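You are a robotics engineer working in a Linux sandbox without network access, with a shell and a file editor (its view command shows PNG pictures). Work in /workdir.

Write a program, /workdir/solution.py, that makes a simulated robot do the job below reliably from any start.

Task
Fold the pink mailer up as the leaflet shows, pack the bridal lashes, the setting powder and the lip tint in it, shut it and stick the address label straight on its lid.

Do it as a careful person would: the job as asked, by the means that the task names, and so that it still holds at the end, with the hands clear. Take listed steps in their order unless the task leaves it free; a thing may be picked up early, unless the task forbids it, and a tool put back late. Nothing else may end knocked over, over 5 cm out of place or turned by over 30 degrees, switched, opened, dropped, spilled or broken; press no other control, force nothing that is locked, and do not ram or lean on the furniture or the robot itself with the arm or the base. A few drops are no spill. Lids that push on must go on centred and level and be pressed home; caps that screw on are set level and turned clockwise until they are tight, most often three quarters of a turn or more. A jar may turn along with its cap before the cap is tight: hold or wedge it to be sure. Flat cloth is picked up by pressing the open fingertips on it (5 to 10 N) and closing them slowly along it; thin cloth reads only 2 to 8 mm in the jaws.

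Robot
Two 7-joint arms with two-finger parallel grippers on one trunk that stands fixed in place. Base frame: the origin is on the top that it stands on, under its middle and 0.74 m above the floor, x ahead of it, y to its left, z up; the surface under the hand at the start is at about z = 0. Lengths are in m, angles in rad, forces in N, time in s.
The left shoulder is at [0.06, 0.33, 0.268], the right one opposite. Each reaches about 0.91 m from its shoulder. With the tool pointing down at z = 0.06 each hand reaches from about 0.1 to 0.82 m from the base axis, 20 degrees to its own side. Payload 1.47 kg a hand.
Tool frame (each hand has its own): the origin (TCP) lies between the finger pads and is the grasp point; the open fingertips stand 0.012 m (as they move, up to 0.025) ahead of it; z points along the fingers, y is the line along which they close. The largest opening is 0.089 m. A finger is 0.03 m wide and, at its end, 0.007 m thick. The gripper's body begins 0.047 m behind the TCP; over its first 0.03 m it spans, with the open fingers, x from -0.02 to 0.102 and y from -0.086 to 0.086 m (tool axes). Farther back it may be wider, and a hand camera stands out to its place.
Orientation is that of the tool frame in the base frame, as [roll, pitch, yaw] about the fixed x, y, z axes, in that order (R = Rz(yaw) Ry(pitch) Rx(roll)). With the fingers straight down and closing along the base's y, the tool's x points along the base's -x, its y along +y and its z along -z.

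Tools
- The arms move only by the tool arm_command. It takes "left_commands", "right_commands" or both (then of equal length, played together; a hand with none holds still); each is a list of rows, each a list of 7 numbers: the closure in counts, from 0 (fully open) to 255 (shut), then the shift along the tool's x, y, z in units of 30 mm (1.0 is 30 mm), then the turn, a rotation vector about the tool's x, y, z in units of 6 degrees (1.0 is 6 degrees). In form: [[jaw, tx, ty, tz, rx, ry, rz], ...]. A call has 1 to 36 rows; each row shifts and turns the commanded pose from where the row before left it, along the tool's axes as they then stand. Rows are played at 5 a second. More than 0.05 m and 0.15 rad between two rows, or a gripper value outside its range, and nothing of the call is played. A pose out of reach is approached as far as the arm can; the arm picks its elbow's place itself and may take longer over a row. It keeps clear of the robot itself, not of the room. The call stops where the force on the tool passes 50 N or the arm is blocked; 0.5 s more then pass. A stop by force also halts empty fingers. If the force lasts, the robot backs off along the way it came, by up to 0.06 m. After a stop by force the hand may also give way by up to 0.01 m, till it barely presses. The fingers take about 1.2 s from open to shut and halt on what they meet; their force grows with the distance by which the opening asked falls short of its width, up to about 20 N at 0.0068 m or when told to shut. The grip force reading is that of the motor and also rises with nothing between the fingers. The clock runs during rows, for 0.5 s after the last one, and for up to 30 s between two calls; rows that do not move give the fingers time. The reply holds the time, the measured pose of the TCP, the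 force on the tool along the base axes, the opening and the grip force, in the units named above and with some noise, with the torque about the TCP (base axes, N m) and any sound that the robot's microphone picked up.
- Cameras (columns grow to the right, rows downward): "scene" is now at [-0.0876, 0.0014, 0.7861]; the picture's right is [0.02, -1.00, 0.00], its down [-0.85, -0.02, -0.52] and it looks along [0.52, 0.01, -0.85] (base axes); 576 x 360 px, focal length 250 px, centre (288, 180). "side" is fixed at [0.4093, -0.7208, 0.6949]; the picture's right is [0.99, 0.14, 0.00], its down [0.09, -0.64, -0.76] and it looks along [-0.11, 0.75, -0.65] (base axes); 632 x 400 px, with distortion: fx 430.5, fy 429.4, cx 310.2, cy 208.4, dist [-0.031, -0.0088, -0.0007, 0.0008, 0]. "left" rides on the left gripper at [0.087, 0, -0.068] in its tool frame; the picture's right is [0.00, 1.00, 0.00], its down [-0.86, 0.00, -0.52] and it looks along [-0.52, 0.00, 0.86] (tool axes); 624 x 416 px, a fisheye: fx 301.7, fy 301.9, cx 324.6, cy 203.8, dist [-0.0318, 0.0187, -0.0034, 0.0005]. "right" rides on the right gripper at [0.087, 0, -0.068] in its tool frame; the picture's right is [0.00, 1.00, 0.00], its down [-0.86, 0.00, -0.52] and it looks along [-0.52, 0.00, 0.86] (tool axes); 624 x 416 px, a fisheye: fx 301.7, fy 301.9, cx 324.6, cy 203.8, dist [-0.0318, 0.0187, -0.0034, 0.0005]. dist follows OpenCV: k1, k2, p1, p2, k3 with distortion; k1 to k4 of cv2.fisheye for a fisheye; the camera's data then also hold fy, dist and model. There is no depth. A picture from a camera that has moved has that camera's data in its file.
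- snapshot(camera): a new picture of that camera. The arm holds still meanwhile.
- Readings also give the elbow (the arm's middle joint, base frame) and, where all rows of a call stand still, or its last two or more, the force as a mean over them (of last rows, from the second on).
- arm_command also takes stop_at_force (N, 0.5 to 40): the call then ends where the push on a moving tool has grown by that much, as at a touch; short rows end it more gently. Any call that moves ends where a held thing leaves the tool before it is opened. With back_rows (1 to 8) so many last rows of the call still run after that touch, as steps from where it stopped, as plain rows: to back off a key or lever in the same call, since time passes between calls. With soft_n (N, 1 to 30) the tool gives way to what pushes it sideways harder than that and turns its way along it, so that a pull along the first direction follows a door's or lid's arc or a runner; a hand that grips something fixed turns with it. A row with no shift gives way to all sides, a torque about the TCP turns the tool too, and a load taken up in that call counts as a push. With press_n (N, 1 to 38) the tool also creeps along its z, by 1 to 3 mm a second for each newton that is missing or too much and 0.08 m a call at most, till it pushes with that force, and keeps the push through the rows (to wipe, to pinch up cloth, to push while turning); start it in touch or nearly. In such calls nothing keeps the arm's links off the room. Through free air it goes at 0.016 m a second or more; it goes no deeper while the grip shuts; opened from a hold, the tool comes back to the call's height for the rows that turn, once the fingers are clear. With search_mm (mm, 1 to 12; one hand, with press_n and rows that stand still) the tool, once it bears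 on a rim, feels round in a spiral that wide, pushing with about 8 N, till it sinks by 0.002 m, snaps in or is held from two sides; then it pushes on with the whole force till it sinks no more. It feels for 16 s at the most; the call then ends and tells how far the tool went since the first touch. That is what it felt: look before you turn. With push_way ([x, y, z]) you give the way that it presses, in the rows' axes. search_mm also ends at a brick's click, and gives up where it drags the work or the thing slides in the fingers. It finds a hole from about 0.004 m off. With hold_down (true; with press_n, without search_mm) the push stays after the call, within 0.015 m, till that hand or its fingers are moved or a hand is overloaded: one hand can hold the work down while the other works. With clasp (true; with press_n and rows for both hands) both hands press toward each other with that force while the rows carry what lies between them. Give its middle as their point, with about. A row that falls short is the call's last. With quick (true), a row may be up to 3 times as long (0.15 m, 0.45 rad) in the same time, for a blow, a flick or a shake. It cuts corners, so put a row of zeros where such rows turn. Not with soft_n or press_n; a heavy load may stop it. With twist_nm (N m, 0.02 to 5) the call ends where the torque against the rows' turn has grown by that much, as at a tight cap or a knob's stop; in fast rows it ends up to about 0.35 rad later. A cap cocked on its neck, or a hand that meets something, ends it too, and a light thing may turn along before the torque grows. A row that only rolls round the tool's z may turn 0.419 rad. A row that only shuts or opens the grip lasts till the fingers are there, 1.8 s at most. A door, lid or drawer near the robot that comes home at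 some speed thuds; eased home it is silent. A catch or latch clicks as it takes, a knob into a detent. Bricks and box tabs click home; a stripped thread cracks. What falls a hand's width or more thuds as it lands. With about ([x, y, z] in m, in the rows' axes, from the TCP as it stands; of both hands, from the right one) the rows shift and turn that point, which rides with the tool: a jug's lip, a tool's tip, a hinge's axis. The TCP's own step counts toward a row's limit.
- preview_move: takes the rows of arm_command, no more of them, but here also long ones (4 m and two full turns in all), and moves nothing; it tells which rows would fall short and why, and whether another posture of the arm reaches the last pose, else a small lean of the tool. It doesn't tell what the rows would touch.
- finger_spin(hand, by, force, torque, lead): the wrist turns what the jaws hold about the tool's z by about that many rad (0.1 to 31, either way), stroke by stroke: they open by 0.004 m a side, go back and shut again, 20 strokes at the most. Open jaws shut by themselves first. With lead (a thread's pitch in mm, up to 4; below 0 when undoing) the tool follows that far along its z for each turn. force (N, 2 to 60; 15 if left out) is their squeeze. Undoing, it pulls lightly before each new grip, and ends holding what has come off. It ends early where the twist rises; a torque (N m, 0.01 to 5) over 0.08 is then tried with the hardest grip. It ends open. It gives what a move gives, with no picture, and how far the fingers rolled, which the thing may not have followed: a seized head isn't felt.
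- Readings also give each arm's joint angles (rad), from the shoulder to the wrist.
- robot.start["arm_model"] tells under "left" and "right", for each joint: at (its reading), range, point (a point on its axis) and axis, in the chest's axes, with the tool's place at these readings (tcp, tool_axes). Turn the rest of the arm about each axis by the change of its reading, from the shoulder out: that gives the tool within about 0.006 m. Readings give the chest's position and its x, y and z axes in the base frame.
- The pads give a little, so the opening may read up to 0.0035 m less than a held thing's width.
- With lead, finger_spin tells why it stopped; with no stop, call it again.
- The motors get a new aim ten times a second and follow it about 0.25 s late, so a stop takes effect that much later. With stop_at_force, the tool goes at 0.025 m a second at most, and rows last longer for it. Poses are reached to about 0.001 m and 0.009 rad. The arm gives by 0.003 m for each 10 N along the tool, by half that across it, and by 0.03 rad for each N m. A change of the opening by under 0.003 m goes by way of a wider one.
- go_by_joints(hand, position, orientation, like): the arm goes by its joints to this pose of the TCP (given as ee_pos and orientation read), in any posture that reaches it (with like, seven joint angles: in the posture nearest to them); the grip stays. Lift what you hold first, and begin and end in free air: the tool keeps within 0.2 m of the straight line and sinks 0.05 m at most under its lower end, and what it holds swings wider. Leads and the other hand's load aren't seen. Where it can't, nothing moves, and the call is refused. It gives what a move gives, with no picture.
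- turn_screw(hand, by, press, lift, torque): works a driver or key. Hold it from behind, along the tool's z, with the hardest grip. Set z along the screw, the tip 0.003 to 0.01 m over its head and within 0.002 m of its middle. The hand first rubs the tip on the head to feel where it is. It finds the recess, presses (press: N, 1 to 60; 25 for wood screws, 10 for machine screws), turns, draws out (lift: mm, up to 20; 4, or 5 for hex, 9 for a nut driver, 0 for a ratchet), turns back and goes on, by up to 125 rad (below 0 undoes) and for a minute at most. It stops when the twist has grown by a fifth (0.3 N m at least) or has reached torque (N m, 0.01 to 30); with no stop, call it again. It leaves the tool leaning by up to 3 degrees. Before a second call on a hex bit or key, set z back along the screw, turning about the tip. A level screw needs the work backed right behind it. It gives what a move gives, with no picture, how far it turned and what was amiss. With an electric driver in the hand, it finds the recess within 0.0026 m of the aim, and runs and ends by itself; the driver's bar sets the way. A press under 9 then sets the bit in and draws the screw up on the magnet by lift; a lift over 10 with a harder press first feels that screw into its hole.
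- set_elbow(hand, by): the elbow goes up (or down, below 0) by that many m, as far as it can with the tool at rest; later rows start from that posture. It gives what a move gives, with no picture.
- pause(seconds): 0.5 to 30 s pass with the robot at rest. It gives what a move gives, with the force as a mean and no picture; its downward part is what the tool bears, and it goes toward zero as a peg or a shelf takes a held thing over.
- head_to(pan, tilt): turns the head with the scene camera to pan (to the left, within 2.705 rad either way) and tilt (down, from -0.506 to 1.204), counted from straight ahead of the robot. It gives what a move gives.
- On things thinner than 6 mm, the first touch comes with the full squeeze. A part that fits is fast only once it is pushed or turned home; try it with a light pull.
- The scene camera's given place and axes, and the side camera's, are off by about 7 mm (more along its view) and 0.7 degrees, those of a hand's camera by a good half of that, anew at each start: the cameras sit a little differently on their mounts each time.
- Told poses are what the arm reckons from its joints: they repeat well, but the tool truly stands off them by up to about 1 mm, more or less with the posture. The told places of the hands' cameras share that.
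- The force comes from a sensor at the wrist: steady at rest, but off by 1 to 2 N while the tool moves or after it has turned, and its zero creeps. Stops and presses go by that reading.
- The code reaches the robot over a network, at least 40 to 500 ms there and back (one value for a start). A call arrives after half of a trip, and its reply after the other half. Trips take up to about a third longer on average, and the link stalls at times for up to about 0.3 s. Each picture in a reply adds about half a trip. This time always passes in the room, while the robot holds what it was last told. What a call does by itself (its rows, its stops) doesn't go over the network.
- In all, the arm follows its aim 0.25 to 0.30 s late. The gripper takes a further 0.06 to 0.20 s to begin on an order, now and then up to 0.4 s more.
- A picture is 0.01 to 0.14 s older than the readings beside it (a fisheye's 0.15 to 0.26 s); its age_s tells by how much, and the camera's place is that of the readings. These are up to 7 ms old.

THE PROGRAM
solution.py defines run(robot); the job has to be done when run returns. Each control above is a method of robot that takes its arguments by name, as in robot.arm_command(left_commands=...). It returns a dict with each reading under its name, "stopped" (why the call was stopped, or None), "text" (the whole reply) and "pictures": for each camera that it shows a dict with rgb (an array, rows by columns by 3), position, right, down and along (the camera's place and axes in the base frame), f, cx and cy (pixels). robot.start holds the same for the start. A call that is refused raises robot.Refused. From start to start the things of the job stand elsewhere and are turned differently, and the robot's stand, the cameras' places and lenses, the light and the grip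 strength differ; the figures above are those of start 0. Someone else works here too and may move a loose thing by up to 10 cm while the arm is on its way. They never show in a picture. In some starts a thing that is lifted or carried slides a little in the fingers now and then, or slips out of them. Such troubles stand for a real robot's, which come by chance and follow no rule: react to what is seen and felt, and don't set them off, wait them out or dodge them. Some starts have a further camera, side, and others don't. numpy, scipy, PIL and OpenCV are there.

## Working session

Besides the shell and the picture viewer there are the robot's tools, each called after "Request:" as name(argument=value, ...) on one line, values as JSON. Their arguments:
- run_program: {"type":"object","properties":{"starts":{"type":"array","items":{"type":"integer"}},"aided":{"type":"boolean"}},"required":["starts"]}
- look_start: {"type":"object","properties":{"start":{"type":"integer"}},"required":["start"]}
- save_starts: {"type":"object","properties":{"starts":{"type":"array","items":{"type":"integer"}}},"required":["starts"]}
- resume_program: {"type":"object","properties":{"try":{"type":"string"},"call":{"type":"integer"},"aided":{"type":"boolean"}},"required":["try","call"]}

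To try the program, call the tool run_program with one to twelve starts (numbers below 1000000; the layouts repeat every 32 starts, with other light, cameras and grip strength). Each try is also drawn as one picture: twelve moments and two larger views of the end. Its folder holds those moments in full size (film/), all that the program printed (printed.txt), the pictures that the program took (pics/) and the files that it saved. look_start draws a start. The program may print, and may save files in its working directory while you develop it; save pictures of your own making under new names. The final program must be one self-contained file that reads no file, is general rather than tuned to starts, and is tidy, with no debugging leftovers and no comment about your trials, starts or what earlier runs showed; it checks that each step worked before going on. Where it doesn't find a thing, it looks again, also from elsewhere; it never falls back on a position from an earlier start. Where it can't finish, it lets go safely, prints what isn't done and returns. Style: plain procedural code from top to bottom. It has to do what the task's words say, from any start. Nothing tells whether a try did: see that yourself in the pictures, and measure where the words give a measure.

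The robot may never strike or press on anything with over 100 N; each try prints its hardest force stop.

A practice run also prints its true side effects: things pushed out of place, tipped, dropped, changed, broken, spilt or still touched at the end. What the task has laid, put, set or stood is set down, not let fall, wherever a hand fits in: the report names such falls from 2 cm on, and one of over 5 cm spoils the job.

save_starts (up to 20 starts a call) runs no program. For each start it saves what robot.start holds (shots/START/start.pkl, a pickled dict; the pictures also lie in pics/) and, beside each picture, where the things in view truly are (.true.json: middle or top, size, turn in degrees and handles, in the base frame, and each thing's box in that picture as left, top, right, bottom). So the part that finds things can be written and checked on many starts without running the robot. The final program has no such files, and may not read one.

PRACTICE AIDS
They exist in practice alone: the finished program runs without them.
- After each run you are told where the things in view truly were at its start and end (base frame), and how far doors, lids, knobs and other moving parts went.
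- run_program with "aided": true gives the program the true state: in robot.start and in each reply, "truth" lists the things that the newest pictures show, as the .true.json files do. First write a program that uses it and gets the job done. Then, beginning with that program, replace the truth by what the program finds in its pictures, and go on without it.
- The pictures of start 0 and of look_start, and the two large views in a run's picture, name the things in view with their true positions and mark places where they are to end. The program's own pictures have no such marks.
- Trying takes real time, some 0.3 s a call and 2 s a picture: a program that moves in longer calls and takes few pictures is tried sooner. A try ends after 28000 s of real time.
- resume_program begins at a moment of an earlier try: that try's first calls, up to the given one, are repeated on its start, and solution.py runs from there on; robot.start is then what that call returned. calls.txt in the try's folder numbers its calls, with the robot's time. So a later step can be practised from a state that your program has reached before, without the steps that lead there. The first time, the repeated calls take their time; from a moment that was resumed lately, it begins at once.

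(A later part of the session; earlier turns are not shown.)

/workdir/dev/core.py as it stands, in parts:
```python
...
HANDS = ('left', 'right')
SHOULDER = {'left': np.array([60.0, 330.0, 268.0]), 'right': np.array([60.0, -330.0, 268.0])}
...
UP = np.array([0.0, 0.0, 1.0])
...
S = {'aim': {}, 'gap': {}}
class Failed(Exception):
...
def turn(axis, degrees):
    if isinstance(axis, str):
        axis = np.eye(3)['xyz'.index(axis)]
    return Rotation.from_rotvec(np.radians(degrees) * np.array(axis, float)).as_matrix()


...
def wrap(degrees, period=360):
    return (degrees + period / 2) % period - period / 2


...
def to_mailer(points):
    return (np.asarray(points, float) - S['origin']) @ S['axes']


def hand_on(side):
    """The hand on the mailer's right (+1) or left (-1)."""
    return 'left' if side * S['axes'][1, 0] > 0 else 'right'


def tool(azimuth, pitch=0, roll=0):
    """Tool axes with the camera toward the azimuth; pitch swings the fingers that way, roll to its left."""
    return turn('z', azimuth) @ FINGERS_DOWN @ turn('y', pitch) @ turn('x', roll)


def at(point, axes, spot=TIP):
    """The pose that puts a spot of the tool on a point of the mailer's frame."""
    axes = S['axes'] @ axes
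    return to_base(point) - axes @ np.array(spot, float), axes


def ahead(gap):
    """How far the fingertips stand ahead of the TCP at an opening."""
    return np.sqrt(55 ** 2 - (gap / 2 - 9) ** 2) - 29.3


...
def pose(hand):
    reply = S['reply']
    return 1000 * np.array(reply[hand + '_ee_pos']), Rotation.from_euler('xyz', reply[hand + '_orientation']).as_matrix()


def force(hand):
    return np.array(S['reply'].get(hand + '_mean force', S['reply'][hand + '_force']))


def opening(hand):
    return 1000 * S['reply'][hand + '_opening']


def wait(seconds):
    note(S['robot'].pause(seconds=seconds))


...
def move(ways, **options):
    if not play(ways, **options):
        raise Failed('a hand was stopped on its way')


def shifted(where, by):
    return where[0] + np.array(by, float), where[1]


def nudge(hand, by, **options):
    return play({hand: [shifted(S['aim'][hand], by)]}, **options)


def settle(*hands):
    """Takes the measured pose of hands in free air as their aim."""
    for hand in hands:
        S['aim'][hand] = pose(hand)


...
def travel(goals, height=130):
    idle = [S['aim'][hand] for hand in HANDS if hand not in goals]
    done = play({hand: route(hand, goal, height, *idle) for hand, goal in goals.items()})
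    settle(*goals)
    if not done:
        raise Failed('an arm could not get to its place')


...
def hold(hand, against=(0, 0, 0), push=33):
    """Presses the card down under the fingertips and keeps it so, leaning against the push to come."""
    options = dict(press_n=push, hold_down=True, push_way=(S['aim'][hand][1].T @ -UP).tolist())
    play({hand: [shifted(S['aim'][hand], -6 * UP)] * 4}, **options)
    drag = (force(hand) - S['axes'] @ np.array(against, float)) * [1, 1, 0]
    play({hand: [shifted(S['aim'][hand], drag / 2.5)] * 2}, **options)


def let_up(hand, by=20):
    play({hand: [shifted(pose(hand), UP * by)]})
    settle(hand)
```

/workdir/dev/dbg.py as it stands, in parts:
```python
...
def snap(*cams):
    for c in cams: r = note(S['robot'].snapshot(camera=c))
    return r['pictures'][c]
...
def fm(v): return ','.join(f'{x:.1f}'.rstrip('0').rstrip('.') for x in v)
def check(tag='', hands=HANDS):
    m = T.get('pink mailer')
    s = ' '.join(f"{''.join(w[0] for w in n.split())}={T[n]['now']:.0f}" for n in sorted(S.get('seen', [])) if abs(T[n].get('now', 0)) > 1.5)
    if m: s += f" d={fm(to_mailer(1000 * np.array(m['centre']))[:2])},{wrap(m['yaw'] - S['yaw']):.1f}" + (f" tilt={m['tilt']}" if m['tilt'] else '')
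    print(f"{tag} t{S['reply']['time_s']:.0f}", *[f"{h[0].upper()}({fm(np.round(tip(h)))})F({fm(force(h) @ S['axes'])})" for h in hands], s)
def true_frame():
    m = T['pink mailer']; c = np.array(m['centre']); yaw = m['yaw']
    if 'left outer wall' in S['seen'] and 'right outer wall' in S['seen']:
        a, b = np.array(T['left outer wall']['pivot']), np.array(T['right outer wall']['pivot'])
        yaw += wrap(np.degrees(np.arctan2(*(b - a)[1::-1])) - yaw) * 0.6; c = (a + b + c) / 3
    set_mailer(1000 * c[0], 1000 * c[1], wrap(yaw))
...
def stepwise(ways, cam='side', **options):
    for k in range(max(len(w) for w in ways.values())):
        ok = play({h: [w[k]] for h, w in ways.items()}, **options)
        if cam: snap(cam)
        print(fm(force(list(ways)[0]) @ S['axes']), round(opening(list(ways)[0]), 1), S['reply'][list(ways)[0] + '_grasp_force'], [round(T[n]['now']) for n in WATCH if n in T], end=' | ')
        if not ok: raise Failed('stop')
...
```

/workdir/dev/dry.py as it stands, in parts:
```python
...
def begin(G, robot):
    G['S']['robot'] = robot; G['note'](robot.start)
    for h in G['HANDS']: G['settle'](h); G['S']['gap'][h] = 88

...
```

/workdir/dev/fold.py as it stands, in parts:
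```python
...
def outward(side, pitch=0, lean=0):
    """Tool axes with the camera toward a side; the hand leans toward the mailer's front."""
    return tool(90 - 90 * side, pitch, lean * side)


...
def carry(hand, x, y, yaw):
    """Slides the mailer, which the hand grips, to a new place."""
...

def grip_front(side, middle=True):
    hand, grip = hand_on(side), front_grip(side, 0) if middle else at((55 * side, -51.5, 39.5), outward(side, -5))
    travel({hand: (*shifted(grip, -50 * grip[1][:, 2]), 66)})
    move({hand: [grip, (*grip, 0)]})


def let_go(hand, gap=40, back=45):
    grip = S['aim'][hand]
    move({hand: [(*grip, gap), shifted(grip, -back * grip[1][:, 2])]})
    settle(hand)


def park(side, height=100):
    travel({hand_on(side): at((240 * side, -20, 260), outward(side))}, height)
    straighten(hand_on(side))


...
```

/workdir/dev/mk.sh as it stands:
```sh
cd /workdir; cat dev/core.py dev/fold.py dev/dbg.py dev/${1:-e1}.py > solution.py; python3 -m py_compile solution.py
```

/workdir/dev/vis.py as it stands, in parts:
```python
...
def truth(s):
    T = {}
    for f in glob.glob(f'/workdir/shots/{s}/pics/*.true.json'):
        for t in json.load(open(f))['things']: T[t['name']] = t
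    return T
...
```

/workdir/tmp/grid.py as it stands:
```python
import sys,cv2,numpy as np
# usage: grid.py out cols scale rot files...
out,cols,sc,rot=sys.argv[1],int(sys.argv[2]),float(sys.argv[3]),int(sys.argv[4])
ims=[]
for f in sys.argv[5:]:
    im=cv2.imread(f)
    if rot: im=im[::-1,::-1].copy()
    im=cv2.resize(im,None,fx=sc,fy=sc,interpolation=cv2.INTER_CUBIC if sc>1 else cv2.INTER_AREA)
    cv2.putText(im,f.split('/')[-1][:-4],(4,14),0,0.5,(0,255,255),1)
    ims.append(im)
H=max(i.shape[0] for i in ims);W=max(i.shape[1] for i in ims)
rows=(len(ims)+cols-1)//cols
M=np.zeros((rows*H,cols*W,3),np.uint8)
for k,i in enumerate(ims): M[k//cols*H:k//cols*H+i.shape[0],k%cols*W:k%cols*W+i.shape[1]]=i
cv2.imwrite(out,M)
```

Request:
resume_program(try="057_start0", call=68, aided=true)

```text
start 0: the program ran to its end; ended at 262 s after 51 calls; force stops 0; side effects: none; picture: runs/059_start0/film.png
truly, at the start (base frame, m): pink mailer middle [0.304, 0.05, 0.002], turned 94.0 degrees; bridal lashes middle [0.377, -0.289, 0.013], turned 89.0 degrees; pink mailer inside top [0.3, 0.05, 0.003], turned 94.0 degrees; setting powder middle [0.221, -0.285, 0.013], turned 89.0 degrees; lip tint middle [0.299, -0.287, 0.014], turned 89.0 degrees; address label middle [0.313, 0.386, 0.076], turned 79.0 degrees; pink mailer right front ear middle [0.381, 0.168, 0.002], turned to -0.0 degrees (shut 90.0, open 0.0); pink mailer front wall middle [0.39, 0.056, 0.002], turned to 0.0 degrees (shut 90.0, open 0.0); pink mailer right outer wall middle [0.296, 0.178, 0.002], turned to -0.0 degrees (shut 90.0, open 0.0); order tray middle [0.297, -0.287, 0.006], turned 89.0 degrees; pink mailer right wall top middle [0.294, 0.215, 0.002], turned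 to -0.0 degrees (shut 90.0, open 0.0); pink mailer left inner wall middle [0.317, -0.152, 0.002], turned to -0.0 degrees (shut 90.0, open 0.0); pink mailer right inner wall middle [0.291, 0.252, 0.002], turned to -0.0 degrees (shut 90.0, open 0.0); pink mailer left front ear middle [0.396, -0.057, 0.002], turned to -0.0 degrees (shut 90.0, open 0.0); pink mailer left wall top middle [0.315, -0.116, 0.002], turned to -0.0 degrees (shut 90.0, open 0.0); pink mailer right back ear middle [0.213, 0.157, 0.002], turned to 0.0 degrees (shut 90.0, open 0.0)
truly, at the end (base frame, m): pink mailer middle [0.419, -0.008, 0.002], turned 90.0 degrees; bridal lashes middle [0.377, -0.289, 0.013], turned 89.0 degrees; pink mailer inside top [0.415, -0.008, 0.003], turned 90.0 degrees; setting powder middle [0.221, -0.285, 0.013], turned 89.0 degrees; lip tint middle [0.299, -0.287, 0.014], turned 89.0 degrees; address label middle [0.313, 0.386, 0.076], turned 79.0 degrees; pink mailer right lid wing middle [0.333, 0.1, 0.111], turned to -1.2 degrees (shut 90.0, open 0.0); pink mailer left lid wing middle [0.332, -0.115, 0.111], turned to 1.0 degrees (shut 90.0, open 0.0); pink mailer right wall top middle [0.42, 0.082, 0.071], turned to 90.0 degrees (shut 90.0, open 0.0); pink mailer left wall top middle [0.419, -0.098, 0.071], turned to 90.0 degrees (shut 90.0, open 0.0); pink mailer right outer wall middle [0.42, 0.086, 0.036], turned to 89.6 degrees (shut 90.0, open 0.0); pink mailer left outer wall middle [0.419, -0.102, 0.036], turned to 89.6 degrees (shut 90.0, open 0.0); pink mailer right front ear middle [0.449, 0.082, 0.035], turned to 89.4 degrees (shut 90.0, open 0.0); pink mailer right inner wall middle [0.419, 0.078, 0.037], turned to 89.4 degrees (shut 90.0, open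 0.0); pink mailer left inner wall middle [0.419, -0.094, 0.037], turned to 89.4 degrees (shut 90.0, open 0.0); pink mailer right back ear middle [0.387, 0.082, 0.037], turned to 89.5 degrees (shut 90.0, open 0.0)
truly, parts that move: pink mailer right front ear turns from 90 (shut) to 0 (open) degrees: -0 at the start, -1.4 to 163.6 on the way, 89.4 at the end; pink mailer front wall turns from 90 (shut) to 0 (open) degrees: 0 at the start, 0 to 90 on the way, 89.3 at the end; pink mailer right outer wall turns from 90 (shut) to 0 (open) degrees: -0 at the start, -0 to 90.4 on the way, 89.6 at the end; pink mailer right wall top turns from 90 (shut) to 0 (open) degrees: -0 at the start, -0 to 90.2 on the way, 90 at the end; pink mailer left inner wall turns from 90 (shut) to 0 (open) degrees: -0 at the start, -0 to 102.1 on the way, 89.4 at the end; pink mailer right inner wall turns from 90 (shut) to 0 (open) degrees: -0 at the start, -0 to 108.2 on the way, 89.4 at the end; pink mailer left front ear turns from 90 (shut) to 0 (open) degrees: -0 at the start, -0 to 93.4 on the way, 89.4 at the end; pink mailer left wall top turns from 90 (shut) to 0 (open) degrees: -0 at the start, -0 to 90.3 on the way, 90 at the end
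   ! stopped in row 20 (right hand): the held thing left the tool; the commanded pose is now the measured one
drawn t178 L(0,-51,40)F(1.7,0.3,-1.6) R(-88,-3,19)F(-0.6,-0.7,0.5) bw=84 fw=90 lbe=90 lfe=90 liw=102 low=90 lwt=78 l=-26 d=-0,0.7,-0.0
rel t180 L(-0,-51,40)F(1.7,0.3,-1.7) R(-87,-3,91)F(-0.6,-0.5,0.1) bw=84 fw=90 lbe=90 lfe=90 liw=102 low=90 lwt=78 l=-26 d=-0,0.7,-0.0
   ! heard: click
pressed t184 L(-0,-51,40)F(1.4,0.2,-2.3) R(-89,-3,89)F(-0.8,-0.6,0.1) bw=84 fw=90 lbe=90 lfe=89 liw=89 low=90 lwt=90 l=-26 d=-0,0.7,-0.0
side1 t194 L(15,-50,81)F(1.6,0.5,-2.2) R(-186,-21,260)F(-0,0.3,0) bw=84 fw=90 lbe=90 lfe=89 liw=89 low=90 lwt=90 l=-26 d=0,0,0.0
ears t224 L(168,-23,16)F(1.4,0.2,-1.9) R(-0,-51,40)F(0.8,1,0.1) fw=89 lfe=89 liw=89 low=90 lwt=90 rbe=94 rfe=95 d=-0.7,2,0.0
   ! stopped in row 6 (left hand): the held thing left the tool; the commanded pose is now the measured one
drawn t246 L(89,-3,18)F(5,2.6,-3.7) R(2,-51,42)F(-1.7,0.7,-0.2) fw=89 lfe=89 liw=89 low=90 lwt=90 rbe=90 rfe=90 riw=103 row=90 rwt=76 d=2.3,2,0.0 tilt=1
rel t248 L(86,-3,89)F(2.4,1.9,-3.3) R(3,-51,42)F(0.5,0.8,-0.3) fw=89 lfe=89 liw=89 lwt=90 rbe=90 rfe=90 riw=103 row=90 rwt=76 d=3.3,2,0.0 tilt=1
   ! heard: click
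pressed t253 L(90,-2,86)F(2.3,2.4,-3.3) R(3,-51,42)F(0.6,1.1,-0.9) fw=89 lfe=89 liw=89 lwt=90 rbe=90 rfe=89 riw=89 row=90 rwt=90 d=2.3,2,0.0 tilt=1
side2 t261 L(240,-21,260)F(1.4,1.6,-2.4) R(-240,-22,260)F(0.3,0.5,0.4) lfe=89 liw=89 low=90 lwt=90 rfe=89 riw=89 row=90 rwt=90 d=2.3,1,0.0
```

```bash
cd /workdir; tail -3 runs/059_start0/calls.txt; ls runs/059_start0/pics | tail -4; f=$(ls runs/059_start0/pics/*side.png | tail -1); g=$(ls runs/059_start0/pics/*scene.png | tail -1); python3 tmp/grid.py tmp/o.png 2 1.3 0 $f $g
```

```text
117 261.0 s arm_command
118 261.2 s snapshot
119 261.5 s snapshot
148_side.json
148_side.png
149_scene.json
149_scene.png
```

View /workdir/tmp/o.png

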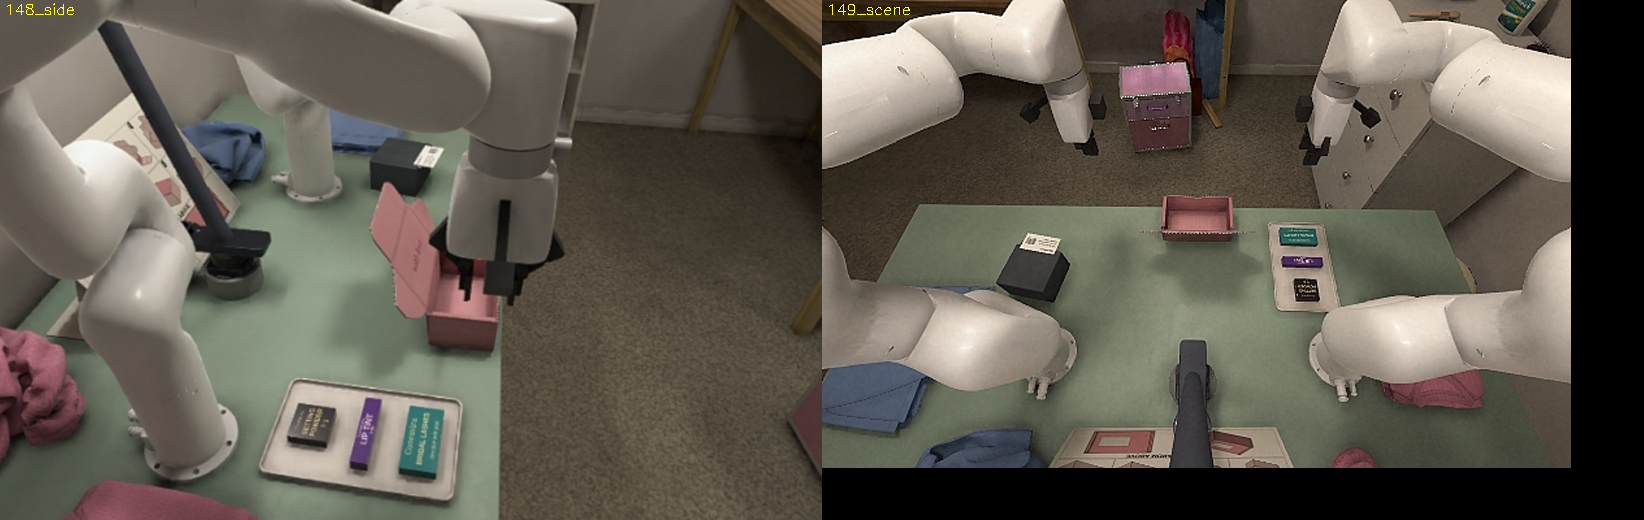

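```bash
cd /workdir
cat > tmp/i.py <<'E'
import sys; sys.path.insert(0,'dev')
from vis import *
for s in range(32):
    T=truth(s); out=[]
    for n in ('bridal lashes','setting powder','lip tint','address label'):
        if n not in T: out.append('--'); continue
        c=np.array(T[n]['centre'])*1000; sh=np.array([60,330*np.sign(c[1])]); d=c[:2]-sh
        out.append(f"({c[0]:.0f},{c[1]:.0f})y{T[n]['yaw']:.0f} d{np.hypot(*d):.0f}")
    print(s,*out, {tuple(T[n]['size']) for n in T if 'size' in T[n]}=={tuple(truth(0)[n]['size']) for n in truth(0) if 'size' in truth(0)[n]})
E
python3 tmp/i.py
```

```text
0 (377,-289)y89 d320 (221,-285)y89 d167 (299,-287)y89 d243 (313,386)y79 d259 True
1 (375,-383)y89 d319 (219,-381)y89 d167 (297,-382)y89 d243 (398,292)y61 d340 False
2 (332,-477)y1 d309 (329,-321)y1 d269 (330,-399)y1 d279 (285,375)y126 d229 True
3 (374,-289)y90 d317 (218,-288)y90 d163 (296,-288)y90 d240 (303,414)y90 d257 True
4 (282,-326)y-170 d222 (308,-479)y-170 d289 (295,-403)y-170 d246 (331,326)y70 d271 False
5 (371,-386)y91 d316 (215,-388)y91 d165 (293,-387)y91 d240 (407,290)y94 d349 False
6 (197,425)y-85 d167 (352,439)y-85 d312 (274,432)y-85 d237 (73,-189)y-85 d142 False
7 (34,536)y-88 d208 (190,540)y-88 d247 (112,538)y-88 d214 (95,-164)y-63 d170 False
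8 (30,494)y-92 d167 (186,488)y-92 d202 (108,491)y-92 d168 (13,-161)y-91 d175 False
9 (29,188)y-90 d145 (185,188)y-90 d189 (107,188)y-90 d150 (22,-465)y-110 d140 False
10 (368,-282)y-178 d312 (374,-438)y-178 d332 (371,-360)y-178 d312 (337,412)y104 d289 True
11 (25,190)y-90 d144 (181,190)y-90 d185 (103,190)y-90 d146 (-3,-468)y-106 d152 False
12 (375,-290)y90 d318 (219,-290)y90 d164 (297,-290)y90 d240 (405,376)y87 d348 True
13 (340,-339)y91 d280 (184,-342)y91 d125 (262,-341)y91 d202 (276,324)y107 d216 True
14 (273,-323)y-168 d213 (306,-475)y-168 d286 (290,-399)y-168 d240 (288,357)y108 d230 False
15 (375,-290)y90 d318 (219,-290)y90 d164 (297,-290)y90 d240 (390,410)y114 d340 True
16 (25,490)y-90 d164 (181,490)y-90 d201 (103,490)y-90 d166 (91,-215)y-69 d119 False
17 (366,-279)y-176 d310 (378,-434)y-176 d335 (372,-357)y-176 d313 (305,325)y54 d245 True
18 (29,487)y-93 d160 (185,478)y-93 d194 (107,482)y-93 d159 (101,-183)y-67 d153 False
19 (13,537)y-88 d212 (169,544)y-88 d240 (91,541)y-88 d213 (39,-121)y-87 d210 False
20 (255,-268)y-172 d205 (277,-422)y-172 d236 (266,-345)y-172 d207 (288,421)y93 d245 True
21 (375,-390)y90 d321 (219,-390)y90 d170 (297,-390)y90 d244 (398,320)y116 d338 False
22 (375,-390)y90 d321 (219,-390)y90 d170 (297,-390)y90 d244 (382,285)y94 d325 False
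23 (25,190)y-90 d144 (181,190)y-90 d185 (103,190)y-90 d146 (57,-494)y-82 d164 False
24 (269,-284)y-178 d214 (274,-440)y-178 d241 (272,-362)y-178 d214 (288,402)y83 d239 True
25 (292,-500)y3 d288 (284,-344)y3 d224 (288,-422)y3 d246 (305,328)y83 d245 False
26 (388,-291)y90 d330 (232,-291)y90 d176 (310,-291)y90 d253 (344,365)y78 d286 True
27 (293,-497)y-8 d287 (316,-342)y-8 d256 (304,-420)y-8 d260 (283,340)y102 d223 False
28 (334,-332)y91 d274 (178,-335)y91 d118 (256,-334)y91 d196 (313,369)y97 d256 True
29 (30,188)y-89 d145 (186,190)y-89 d188 (108,189)y-89 d149 (24,-496)y-73 d170 False
30 (384,-382)y92 d328 (228,-387)y92 d177 (306,-384)y92 d252 (342,297)y117 d284 False
31 (238,-290)y-91 d182 (394,-292)y-91 d336 (316,-291)y-91 d259 (361,364)y86 d303 True
```

```bash
cd /workdir && cat > dev/shut.py <<'E'

# ---------------------------------------------------------------- packing

def wrist_distance(hand, where):
    return np.linalg.norm(where[0] - 247 * where[1][:, 2] - SHOULDER[hand])


def grip_for(hand, name, centre, yaw):
    """The most upright grip across an item that the arm can reach: its azimuth, pitch and pose."""
    out = centre - SHOULDER[hand]
    radial = np.degrees(np.arctan2(out[1], out[0]))
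    length, width, height = ITEMS[name]
    azimuths = [radial + wrap(yaw + quarter - radial, 180) for quarter in ((0, 90) if length == width else (0,))]
    for pitch in sorted(range(-36, 37, 3), key=abs):
        for azimuth in azimuths:
            axes = tool(azimuth, pitch)
            lift = 3 + 16 * np.sin(np.radians(abs(pitch))) - height / 2
            grip = centre + lift * UP - ahead(width) * axes[:, 2], axes
            if wrist_distance(hand, grip) > 228:
                return azimuth, pitch, grip
    raise Failed(f'the {name} is out of reach')


def pack(name, floor):
    snap('scene'); centre, yaw = 1000 * np.array(T[name]['centre']), T[name]['yaw']
    length, width, height = ITEMS[name]
    hand = HANDS[int(centre[1] < 0)]
    side = 1 if hand_on(1) == hand else -1
    azimuth, pitch, grip = grip_for(hand, name, centre, yaw)
    travel({hand: (*shifted(grip, 35 * UP), width + 24)})
    move({hand: [grip, (*grip, 0)]})
    spot = grip[1].T @ (centre - grip[0])
    place = at((0, 4, floor + height / 2), tool(-90, pitch) if length == width else outward(side, pitch), spot)
    travel({hand: shifted(place, 8 * UP)}, 140)
    print(name, pitch, opening(hand), end=' ')
    nudge(hand, -9 * UP, step=2, stop_at_force=4)
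    print(fm(pose(hand)[0] - place[0]), fm(force(hand)), end=' ')
    move({hand: [(*S['aim'][hand], width + 8), shifted(S['aim'][hand], 90 * UP)]})
    snap(hand); print(fm(to_mailer(1000 * np.array(T[name]['centre']))), T[name]['tilt'])


ITEMS = {'setting powder': (56, 56, 17), 'bridal lashes': (100, 50, 17), 'lip tint': (105, 24, 19)}

# ---------------------------------------------------------------- shutting

def fold_wing(side, lid=72):
    worker = hand_on(side)
    slope = turn('x', lid - 90)
    axes = slope @ outward(side, -45)

    def behind(angle, gap, clear=0):
        w = np.radians(angle)
        off = 1.5 + 4.7 * max(0, np.cos(w)) + clear
        point = (side * (82 + 42 * np.cos(w) + off * np.sin(w) * (angle > 90)), -42 * np.sin(w) + off * np.cos(w), 58)
        return (*at(LID_HINGE + slope @ point, axes, (-16, side * gap / 2, ahead(gap))), gap)

    def pinch(lap, gap):
        return (*at(LID_HINGE + slope @ (side * (82 - lap), 3 + gap / 8, 58), axes, (-16, -side * gap / 2, ahead(gap))), gap)

    start = behind(0, 56, 26)
    travel({worker: (*shifted(start, S['axes'] @ (45 * side, 0, 0)), 56)}, 150)
    way = [start] + [behind(a, 56) for a in (0, 25, 50, 70, 90, 110, 125)] + [behind(138, 42), pinch(33, 25), pinch(33, 8)]
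    WATCH[:] = ['lid', ('left' if side < 0 else 'right') + ' lid wing']
    stepwise({worker: way + [(*way[-1][:2], 0)]}, worker)
    wait(8)
    snap('side'); check('pinched')
    move({worker: [pinch(33, 25), behind(138, 42)] + [behind(a, 66) for a in (120, 100, 80)] + [shifted(behind(80, 66), S['axes'] @ (45 * side, 0, 0))]})
    settle(worker)
    snap('side'); check('wing')


LID_HINGE = np.array([0, 57, 70.0])
E
sed -i 's#dev/fold.py dev/dbg.py#dev/fold.py dev/shut.py dev/dbg.py#' dev/mk.sh; grep -n "fold.py" dev/dry.py; sed -i "s#'dev/fold.py'#'dev/fold.py','dev/shut.py'#" dev/dry.py; cat dev/dry.py
cat > dev/e2.py <<'E'

def trial(robot):
    begin(robot); snap('scene'); true_frame()
    floor = 3
    for name, size in ITEMS.items():
        pack(name, floor); floor += size[2]
    park(-1); snap('scene'); check('packed'); true_frame()
    grip_front(1); carry('left', 380, 0, 115); fold_wing(-1); park(-1)
E
sh dev/mk.sh e2
```

```text
import sys, numpy as np
sys.path.insert(0, '/workdir/dev')
from arm import *
BOXES = [((-16, -13, -18), (16, 13, 25)), ((-16, -49, -47), (16, 49, -30)), ((-32, -50, -100), (32, 50, -47)), ((-56, -22, -118), (0, 22, -80)),
         ((70, -20, -96), (108, 20, -64)), ((-38, -38, -285), (38, 38, -100))]
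PTS = np.vstack([np.stack(np.meshgrid(*[np.linspace(a, b, max(2, int((b - a) / 25) + 1)) for a, b in zip(*bx)]), -1).reshape(-1, 3) for bx in BOXES])
def gap(pose, P):
    L = (P - pose[0]) @ pose[1]
    return min(np.linalg.norm(np.maximum(np.maximum(np.array(a) - L, L - np.array(b)), 0), axis=1).min() for a, b in BOXES)
POST = np.array([(75, y, z) for y in (-25, 0, 25) for z in (100, 122)] + [(52 * np.cos(a), 52 * np.sin(a), z) for a in np.linspace(-2, 2, 9) for z in (20, 60)]
                + [(45 - 0.15 * (z - 120), y, z) for y in (-18, 18) for z in range(120, 700, 30)])
def ik(hand, pose):
    p, R = pose; w = p - 247 * R[:, 2] - fk(hand, np.zeros(7))[2][1]
    q = np.array([np.arctan2(w[1], w[0]), 0, 0, 2.3, 0, 0.85, 0]); start = fk(hand, q)[:2]
    ax = np.cross(start[1][:, 2], R[:, 2]); ang = np.arctan2(np.linalg.norm(ax), start[1][:, 2] @ R[:, 2])
    R1 = Rot.from_rotvec(ax / (np.linalg.norm(ax) + 1e-9) * ang).as_matrix() @ start[1]
    for a, b in ((start, (p, R1)), ((p, R1), pose), (pose, pose)):
        v = Rot.from_matrix(b[1] @ a[1].T).as_rotvec()
        for k in np.linspace(0, 1, 13)[1:]:
            pp, RR, J = jac(hand, q); J[:, 2] = 0
            e = np.r_[(a[0] + (b[0] - a[0]) * k - pp) / 1000, Rot.from_matrix(Rot.from_rotvec(v * k).as_matrix() @ a[1] @ RR.T).as_rotvec()]
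            q = q + J.T @ np.linalg.solve(J @ J.T + 1e-5 * np.eye(6), e)
    q[6] = (q[6] + np.pi) % (2 * np.pi) - np.pi
    return q
class Fake:
    class Refused(Exception): pass
    def __init__(s, start=0, verbose=False, obstacles=None):
        d = pickle.load(open(f'/workdir/shots/{start}/start.pkl', 'rb'))
        s.q = {h: np.array(d[h + '_joint angles']) for h in ('left', 'right')}
        s.aim = {h: fk(h, s.q[h])[:2] for h in s.q}; s.aim = {h: (p, Rot.from_matrix(R).as_matrix()) for h, (p, R) in s.aim.items()}
        s.jaw = {h: 0 for h in s.q}; s.t = 0; s.bad = []; s.verbose = verbose; s.obstacles = obstacles or {}
        s.start = dict(d, **s.reply())
    def reply(s, stopped=None):
        r = dict(time_s=s.t, stopped=stopped, text='click')
        for h, (p, R) in s.aim.items():
            r.update({h + '_ee_pos': p / 1000, h + '_orientation': Rot.from_matrix(R).as_euler('xyz'), h + '_force': np.zeros(3), h + '_joint angles': s.q[h],
                      h + '_opening': max(0.003, 0.0888 * (1 - s.jaw[h] / 255)), h + '_grasp_force': 0})
        return r
    def pause(s, seconds): s.t += seconds; return s.reply()
    def head_to(s, **k): return s.reply()
    def snapshot(s, camera): return dict(pictures={camera: None})
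    def set_elbow(s, hand, by): s.q[hand] = ik(hand, s.aim[hand]); return s.reply()
    def go_by_joints(s, hand, position, orientation, like=None):
        s.aim[hand] = (1000 * np.array(position), Rot.from_euler('xyz', orientation).as_matrix()); return s.set_elbow(hand, 0)
    def arm_command(s, left_commands=None, right_commands=None, stop_at_force=None, **o):
        cmd = {h: c for h, c in (('left', left_commands), ('right', right_commands)) if c}; Q = {h: [] for h in cmd}; stopped = None; near = {}
        for k in range(len(list(cmd.values())[0])):
            s.t += 0.2
            for h, c in cmd.items():
                p, R = s.aim[h]; r = np.array(c[k]); s.jaw[h] = r[0]
                new = (p + R @ r[1:4] * 30, R @ Rot.from_rotvec(np.radians(6 * r[4:])).as_matrix())
                s.q[h] = follow(h, s.q[h], [s.aim[h], new], 3)[-1]; s.aim[h] = new; Q[h].append(s.q[h])
                if stop_at_force and (new[0] + new[1][:, 2] * 24)[2] < 0: stopped = 'force'
                other = s.aim['left' if h == 'right' else 'right']
                for n, P in dict(hand=PTS @ other[1].T + other[0], post=POST, **s.obstacles).items(): near[n] = min(near.get(n, 999), gap(new, P))
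            if stopped: break
        s.t += 0.7
        f = sys._getframe(1)
        while f.f_code.co_name in ('play', 'move', 'travel', 'nudge', 'hold', 'let_up'): f = f.f_back
        for h in cmd:
            q = np.degrees(Q[h]); w = []
            for n, v, bad in (('j3', abs(q[:, 2]).max(), 150), ('j4', q[:, 3].max(), 174), ('j5', abs(q[:, 4]).max(), 150), ('j7', abs(q[:, 6]).max(), 170),
                              ('jump', abs(np.diff(q, axis=0)).max() if len(q) > 1 else 0, 35)):
                if v > bad: w.append(f'{n}={v:.0f}')
            w += [f'{n}:{v:.0f}' for n, v in near.items() if v < 20]
            if s.verbose is None: s.bad += [f'{h[0]}.{f.f_code.co_name[:6]}{f.f_lineno}:' + ','.join(w)] * bool(w)
            elif w or s.verbose: print(h[0], f'{f.f_code.co_name}:{f.f_lineno}', q[-1].round().astype(int), *w)
        return s.reply(stopped)
def program(files=('core', 'fold')):
    G = {}
    for f in files: exec(compile(open(f'/workdir/dev/{f}.py').read(), f, 'exec'), G)
    G['snap'] = G['check'] = G['print'] = lambda *a, **k: None
    return G
def begin(G, robot):
    G['S']['robot'] = robot; G['note'](robot.start)
    for h in G['HANDS']: G['settle'](h); G['S']['gap'][h] = 88

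def scan(stage, poses, files=('core', 'fold'), **kw):
    G = program(files); travel = G['travel']
    def fresh(goals, *a, **k):
        robot = G['S']['robot']
        for h, g in goals.items(): robot.aim[h] = g[:2]; G['note'](robot.set_elbow(h, 0)); G['settle'](h)
    G['travel'] = fresh
    for p in poses:
        robot = Fake(0, None, **kw); begin(G, robot); G['set_mailer'](*p)
        fresh({'left': (np.array([350, 400, 300.]), G['tool'](0)), 'right': (np.array([350, -400, 300.]), G['tool'](0))})
        exec(stage, G); print(p, *robot.bad)
```

Request:
resume_program(try="059_start0", call=119, aided=true)

```text
start 0: the program ran to its end; ended at 356 s after 57 calls; force stops 0; side effects: none; picture: runs/060_start0/film.png
truly, at the start (base frame, m): pink mailer middle [0.304, 0.05, 0.002], turned 94.0 degrees; bridal lashes middle [0.377, -0.289, 0.013], turned 89.0 degrees; pink mailer inside top [0.3, 0.05, 0.003], turned 94.0 degrees; setting powder middle [0.221, -0.285, 0.013], turned 89.0 degrees; lip tint middle [0.299, -0.287, 0.014], turned 89.0 degrees; address label middle [0.313, 0.386, 0.076], turned 79.0 degrees; pink mailer right front ear middle [0.381, 0.168, 0.002], turned to -0.0 degrees (shut 90.0, open 0.0); pink mailer front wall middle [0.39, 0.056, 0.002], turned to 0.0 degrees (shut 90.0, open 0.0); pink mailer right outer wall middle [0.296, 0.178, 0.002], turned to -0.0 degrees (shut 90.0, open 0.0); order tray middle [0.297, -0.287, 0.006], turned 89.0 degrees; pink mailer right wall top middle [0.294, 0.215, 0.002], turned to -0.0 degrees (shut 90.0, open 0.0); pink mailer left inner wall middle [0.317, -0.152, 0.002], turned to -0.0 degrees (shut 90.0, open 0.0); pink mailer right inner wall middle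 [0.291, 0.252, 0.002], turned to -0.0 degrees (shut 90.0, open 0.0); pink mailer left front ear middle [0.396, -0.057, 0.002], turned to -0.0 degrees (shut 90.0, open 0.0); pink mailer left wall top middle [0.315, -0.116, 0.002], turned to -0.0 degrees (shut 90.0, open 0.0); pink mailer right back ear middle [0.213, 0.157, 0.002], turned to 0.0 degrees (shut 90.0, open 0.0)
truly, at the end (base frame, m): pink mailer middle [0.554, 0.334, -0.653], turned 85.0 degrees; bridal lashes middle [0.413, -0.008, 0.026], turned -90.0 degrees; pink mailer inside top [0.558, 0.334, -0.652], turned 85.0 degrees; setting powder middle [0.416, -0.009, 0.009], turned 89.0 degrees; lip tint middle [0.405, -0.014, 0.044], turned -78.0 degrees; address label middle [0.313, 0.386, 0.076], turned 79.0 degrees; order tray middle [0.297, -0.287, 0.006], turned 89.0 degrees; label feeder middle [0.253, 0.397, 0.038], turned 79.0 degrees
truly, parts that move: pink mailer right front ear turns from 90 (shut) to 0 (open) degrees: -0 at the start, -1.4 to 163.6 on the way, 89.4 at the end; pink mailer front wall turns from 90 (shut) to 0 (open) degrees: 0 at the start, 0 to 90 on the way, 89.3 at the end; pink mailer right outer wall turns from 90 (shut) to 0 (open) degrees: -0 at the start, -0 to 90.4 on the way, 89.6 at the end; pink mailer right wall top turns from 90 (shut) to 0 (open) degrees: -0 at the start, -0 to 90.2 on the way, 90 at the end; pink mailer left inner wall turns from 90 (shut) to 0 (open) degrees: -0 at the start, -0 to 102.1 on the way, 89.4 at the end; pink mailer right inner wall turns from 90 (shut) to 0 (open) degrees: -0 at the start, -0 to 108.2 on the way, 89.4 at the end; pink mailer left front ear turns from 90 (shut) to 0 (open) degrees: -0 at the start, -0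 to 93.4 on the way, 89.4 at the end; pink mailer left wall top turns from 90 (shut) to 0 (open) degrees: -0 at the start, -0 to 90.3 on the way, 90 at the end
setting powder -15 56.099999999999994 1.3,-0.6,-0.3 -0.1,0.2,-0.3 -1,3.3,9 0
bridal lashes 0 49.2 -1,0.6,-2.1 0.2,0.1,0 -0,5.3,26 0
lip tint 0 23.8 0.8,0.3,-0.7 0.2,-0.2,-0.2 -0,4.3,44 0
packed t314 L(237,-21,260)F(1.4,1.6,-2.3) R(-241,-19,259)F(0,0,0.2)  d=342.4,-133.6,-4.8 tilt=145
0.8,1.6,-0.1 55.4 0.0 [1] | 1.2,0.9,-0.3 55.4 0.2 [1] | 1.2,1.1,-0.1 55.4 0.1 [1] | 1.1,1.2,0 55.4 0.2 [1] | 0.8,1,0.2 55.4 0.1 [1] | 0.7,1,0.1 55.4 0.0 [1] | 0.9,1.4,0.4 56.1 0.0 [1] | 1.3,1.3,0.3 55.4 0.0 [1] | 1,1.1,-0.1 41.6 0.1 [1] | 1.1,1,-0.1 24.8 0.0 [1] | 0.9,1.4,0.1 7.6 0.0 [1] | 1.2,1.2,0.1 0.0 16.0 [1] | pinched t352 L(1,-52,40)F(0.8,-0.1,-1.6) R(-60,71,115)F(1.3,1.2,-0)  d=229.2,-298.9,-30.0 tilt=145
wing t354 L(1,-52,40)F(0.7,-0.1,-1.7) R(-141,64,114)F(0.8,0.8,0)  d=229.2,-298.9,-30.0 tilt=145
```

```bash
cd /workdir && ls runs/060_start0/pics | grep png | head -8; ls runs/060_start0/film; sed -n 112,124p runs/060_start0/calls.txt
```

```text
151_scene.png
152_scene.png
153_scene.png
159_right.png
160_scene.png
167_right.png
168_scene.png
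175_right.png
00_159s.png
01_177s.png
02_188s.png
03_212s.png
04_240s.png
05_262s.png
06_262s.png
07_276s.png
08_293s.png
09_314s.png
10_332s.png
11_356s.png
112 252.1 s arm_command
113 253.1 s arm_command
114 253.3 s snapshot
115 256.9 s arm_command
116 258.7 s arm_command
117 261.0 s arm_command
118 261.2 s snapshot
119 261.5 s snapshot
120 261.8 s snapshot
121 262.1 s snapshot
122 266.1 s arm_command
123 268.4 s arm_command
124 272.1 s arm_command
```

View /workdir/runs/060_start0/film.png

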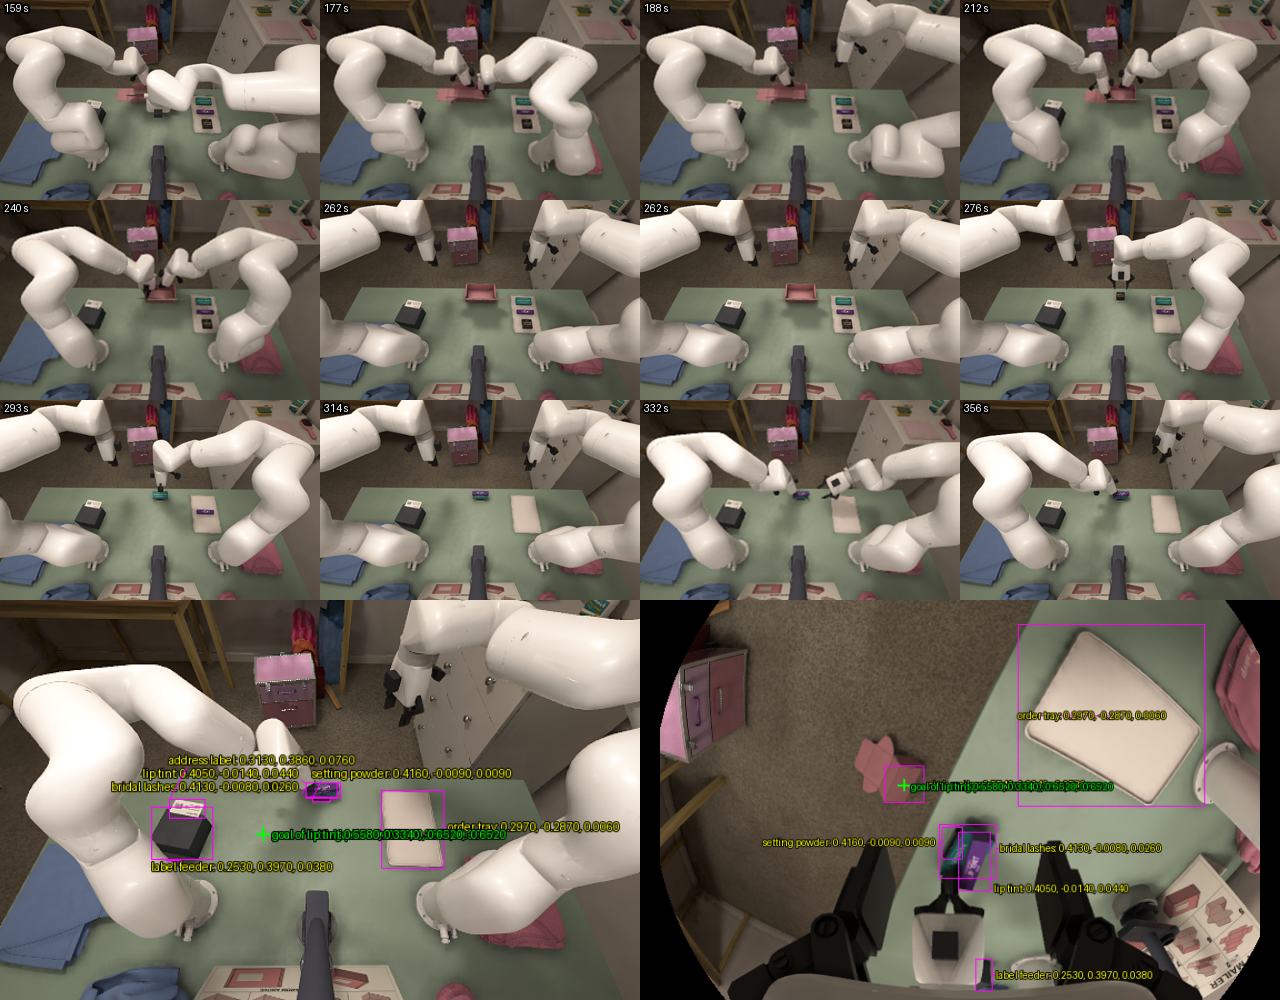

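```bash
cd /workdir
python3 - <<'E'
s=open('dev/shut.py').read()
s=s.replace("width + 24)})","width + 24)}, 260)").replace("8 * UP)}, 140)","8 * UP)}, 260)")
open('dev/shut.py','w').write(s)
s=open('dev/dry.py').read().replace("('core', 'fold')","('core', 'fold', 'shut')").replace("    return G\n","    G['stepwise'] = lambda ways, cam=None, **o: G['move'](ways, **o); G['WATCH'] = []\n    return G\n")
open('dev/dry.py','w').write(s)
E
sh dev/mk.sh e2
```

```text
(no output)
```

Request:
resume_program(try="059_start0", call=119, aided=true)

```text
start 0: the program ran to its end; ended at 364 s after 57 calls; force stops 0; side effects: gift front is still touched; picture: runs/061_start0/film.png
truly, at the start (base frame, m): pink mailer middle [0.304, 0.05, 0.002], turned 94.0 degrees; bridal lashes middle [0.377, -0.289, 0.013], turned 89.0 degrees; pink mailer inside top [0.3, 0.05, 0.003], turned 94.0 degrees; setting powder middle [0.221, -0.285, 0.013], turned 89.0 degrees; lip tint middle [0.299, -0.287, 0.014], turned 89.0 degrees; address label middle [0.313, 0.386, 0.076], turned 79.0 degrees; pink mailer right front ear middle [0.381, 0.168, 0.002], turned to -0.0 degrees (shut 90.0, open 0.0); pink mailer front wall middle [0.39, 0.056, 0.002], turned to 0.0 degrees (shut 90.0, open 0.0); pink mailer right outer wall middle [0.296, 0.178, 0.002], turned to -0.0 degrees (shut 90.0, open 0.0); order tray middle [0.297, -0.287, 0.006], turned 89.0 degrees; pink mailer right wall top middle [0.294, 0.215, 0.002], turned to -0.0 degrees (shut 90.0, open 0.0); pink mailer left inner wall middle [0.317, -0.152, 0.002], turned to -0.0 degrees (shut 90.0, open 0.0); pink mailer right inner wall middle [0.291, 0.252, 0.002], turned to -0.0 degrees (shut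 90.0, open 0.0); pink mailer left front ear middle [0.396, -0.057, 0.002], turned to -0.0 degrees (shut 90.0, open 0.0); pink mailer left wall top middle [0.315, -0.116, 0.002], turned to -0.0 degrees (shut 90.0, open 0.0); pink mailer right back ear middle [0.213, 0.157, 0.002], turned to 0.0 degrees (shut 90.0, open 0.0)
truly, at the end (base frame, m): pink mailer middle [0.38, -0.001, 0.002], turned 115.0 degrees; bridal lashes middle [0.376, -0.002, 0.029], turned -65.0 degrees; pink mailer inside top [0.376, -0.003, 0.003], turned 115.0 degrees; setting powder middle [0.376, -0.003, 0.012], turned 115.0 degrees; lip tint middle [0.388, -0.001, 0.049], turned -62.0 degrees; address label middle [0.313, 0.386, 0.076], turned 79.0 degrees; pink mailer front wall middle [0.427, 0.021, 0.037], turned to 89.1 degrees (shut 90.0, open 0.0); pink mailer right inner wall middle [0.343, 0.077, 0.037], turned to 89.5 degrees (shut 90.0, open 0.0); pink mailer right wall top middle [0.342, 0.081, 0.071], turned to 89.9 degrees (shut 90.0, open 0.0); pink mailer right outer wall middle [0.34, 0.084, 0.037], turned to 89.6 degrees (shut 90.0, open 0.0); pink mailer back wall middle [0.332, -0.023, 0.036], turned to 88.3 degrees (shut 90.0, open 0.0); pink mailer left inner wall middle [0.416, -0.08, 0.037], turned to 89.5 degrees (shut 90.0, open 0.0); pink mailer left wall top middle [0.418, -0.083, 0.071], turned to 89.9 degrees (shut 90.0, open 0.0); pink mailer right back ear middle [0.315, 0.068, 0.035], turned to 89.4 degrees (shut 90.0, open 0.0); pink mailer left outer wall middle [0.419, -0.086, 0.037], turned to 89.6 degrees (shut 90.0, open 0.0); pink mailer lid middle [0.31, -0.033, 0.115], turned to -24.9 degrees (shut 90.0, open 0.0)
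truly, parts that move: pink mailer right front ear turns from 90 (shut) to 0 (open) degrees: -0 at the start, -0 to 89.4 on the way, 89.4 at the end; pink mailer front wall turns from 90 (shut) to 0 (open) degrees: 0 at the start, 0 to 89.6 on the way, 89.1 at the end; pink mailer right outer wall turns from 90 (shut) to 0 (open) degrees: -0 at the start, -0 to 89.6 on the way, 89.6 at the end; pink mailer right wall top turns from 90 (shut) to 0 (open) degrees: -0 at the start, -0 to 90 on the way, 89.9 at the end; pink mailer left inner wall turns from 90 (shut) to 0 (open) degrees: -0 at the start, -0 to 89.5 on the way, 89.5 at the end; pink mailer right inner wall turns from 90 (shut) to 0 (open) degrees: -0 at the start, -0 to 89.5 on the way, 89.5 at the end; pink mailer left front ear turns from 90 (shut) to 0 (open) degrees: -0 at the start, -0 to -0 on the way, -0 at the end; pink mailer left wall top turns from 90 (shut) to 0 (open) degrees: -0 at the start, -0 to 90 on the way, 89.9 at the end
setting powder -15 56.099999999999994 0.3,0.7,0.7 -0.4,0.1,0.7 -0,4.3,12 0
bridal lashes 0 49.2 1.2,1.7,1.3 0.3,0.1,1.4 1,4.3,29 0
lip tint 0 23.8 1.9,-0.6,3.5 0.1,0,1.3 -2,4.3,47 0
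packed t321 L(237,-21,260)F(1.4,1.7,-2.5) R(-241,-19,259)F(-0.1,0.4,0.1) lbe=90 liw=89 low=90 lwt=90 rbe=90 riw=89 row=90 rwt=90 d=-0,0.3,0.2
-2.2,2,0.4 56.1 0.4 [-30, 4] | -2.7,2.8,0.7 56.1 0.3 [-30, 10] | -3.5,2,0.3 56.4 0.5 [-30, 22] | -0.7,1.8,-0.7 56.1 0.1 [-30, 51] | -0.4,2.3,-0.8 55.4 0.0 [-30, 72] | -0.5,1.9,-0.2 55.4 0.1 [-18, 92] | -0.3,1.9,0.1 56.1 0.1 [-21, 110] | -0,1.1,0.8 56.1 0.4 [-25, 122] | 0.4,1.3,0.6 41.9 0.6 [-28, 132] | 0.5,1.5,-0.3 26.1 1.5 [-24, 148] | 1.1,0.8,0.2 9.6 2.5 [-23, 172] | 1,-0.7,1.7 7.9 16.7 [-19, 172] | pinched t358 L(0,-50,39)F(0.9,2.7,-1.6) R(-61,70,116)F(0.8,-0.7,2.7) bw=88 fw=89 lbe=89 liw=90 llw=172 lwt=90 l=-18 riw=90 row=90 rwt=90 d=-1.8,0.8,0.0
wing t361 L(0,-51,39)F(0.9,-0.3,-1.4) R(-142,62,114)F(0.9,1.2,0.2) bw=88 fw=89 lbe=89 liw=90 llw=103 low=90 lwt=90 l=-25 riw=90 row=90 rwt=90 d=-0.9,0.4,0.0
```

```bash
cd /workdir
python3 - <<'E'
s=open('dev/fold.py').read()
s=s.replace("def grip_front(side, middle=True):","def grip_front(side, middle=True, gap=66):").replace("grip[1][:, 2]), 66)})","grip[1][:, 2]), gap)})")
open('dev/fold.py','w').write(s)
s=open('dev/shut.py').read()
s=s.replace("lid=72","lid=66").replace("behind(0, 56, 26)","behind(0, 56, 30)")
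s=s.replace("""    WATCH[:] = ['lid', ('left' if side < 0 else 'right') + ' lid wing']
    stepwise({worker: way + [(*way[-1][:2], 0)]}, worker)
""","""    move({worker: way + [(*way[-1][:2], 0)]})
""").replace("[0, 57, 70.0]","[0, 55, 70.4]")
s+='''

def hold_side(side):
    hand = hand_on(side)
    travel({hand: (*at((89 * side, 8, 78), outward(side, -19), (-16, 0, ahead(50))), 50)}, 130)
    hold(hand, push=22)


def close_lid(side):
    worker = hand_on(side)

    def tip_at(y, z, lean=0):
        return at((0, y, z), outward(side, -8, lean), (16, 0, 25))

    def on_tuck(gape, bend, reach=45):
        a, d = np.radians((gape, gape - bend))
        return tip_at(LID_HINGE[1] - 99.7 * np.cos(a) - reach * np.cos(d) + 5.5 * np.sin(d),
                      LID_HINGE[2] + 99.7 * np.sin(a) + reach * np.sin(d) + 1.5 * np.cos(d), np.interp(bend, (30, 80), (0, 12)))

    travel({worker: (*tip_at(185, 178), 0)}, 270)
    WATCH[:] = ['lid', 'tuck flap', 'back wall']
    move({worker: [tip_at(155, 185), tip_at(110, 208), tip_at(52, 214), on_tuck(65, 5)]})
    stepwise({worker: [on_tuck(*p) for p in ((45, 10), (25, 15), (10, 20), (3, 30), (6, 53), (10, 69))]})
    wait(8)
    snap('side'); check('bent')
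    stepwise({worker: [on_tuck(*p) for p in ((16, 77), (24, 85), (32, 92), (40, 98), (40, 107), (37, 110), (29, 105))]})
    move({worker: [tip_at(-62, 85, 10), tip_at(-52, 140), tip_at(-25, 140)]})
    snap('side'); check('in')
    stepwise({worker: [tip_at(-25, 110), tip_at(-28, 90), tip_at(-30, 76), tip_at(-30, 71), tip_at(-30, 67)]})
    wait(3)
    let_up(worker, 60)
    snap('side'); check('shut')
'''
open('dev/shut.py','w').write(s)
open('dev/e2.py','w').write('''
def trial(robot):
    begin(robot); snap('scene'); true_frame()
    carry('left', 380, 0, 90); let_go('left', 24); park(1)
    grip_front(-1, gap=24); carry('right', 380, 0, 65); fold_wing(1); carry('right', 380, 0, 90); snap('left'); true_frame()
    hold_side(1); let_go('right', 24); close_lid(-1); let_up('left'); park(1); park(-1); wait(10); snap('side', 'scene'); check('end')
''')
E
sh dev/mk.sh e2; tail -1 runs/061_start0/calls.txt
```

```text
176 363.5 s arm_command
```

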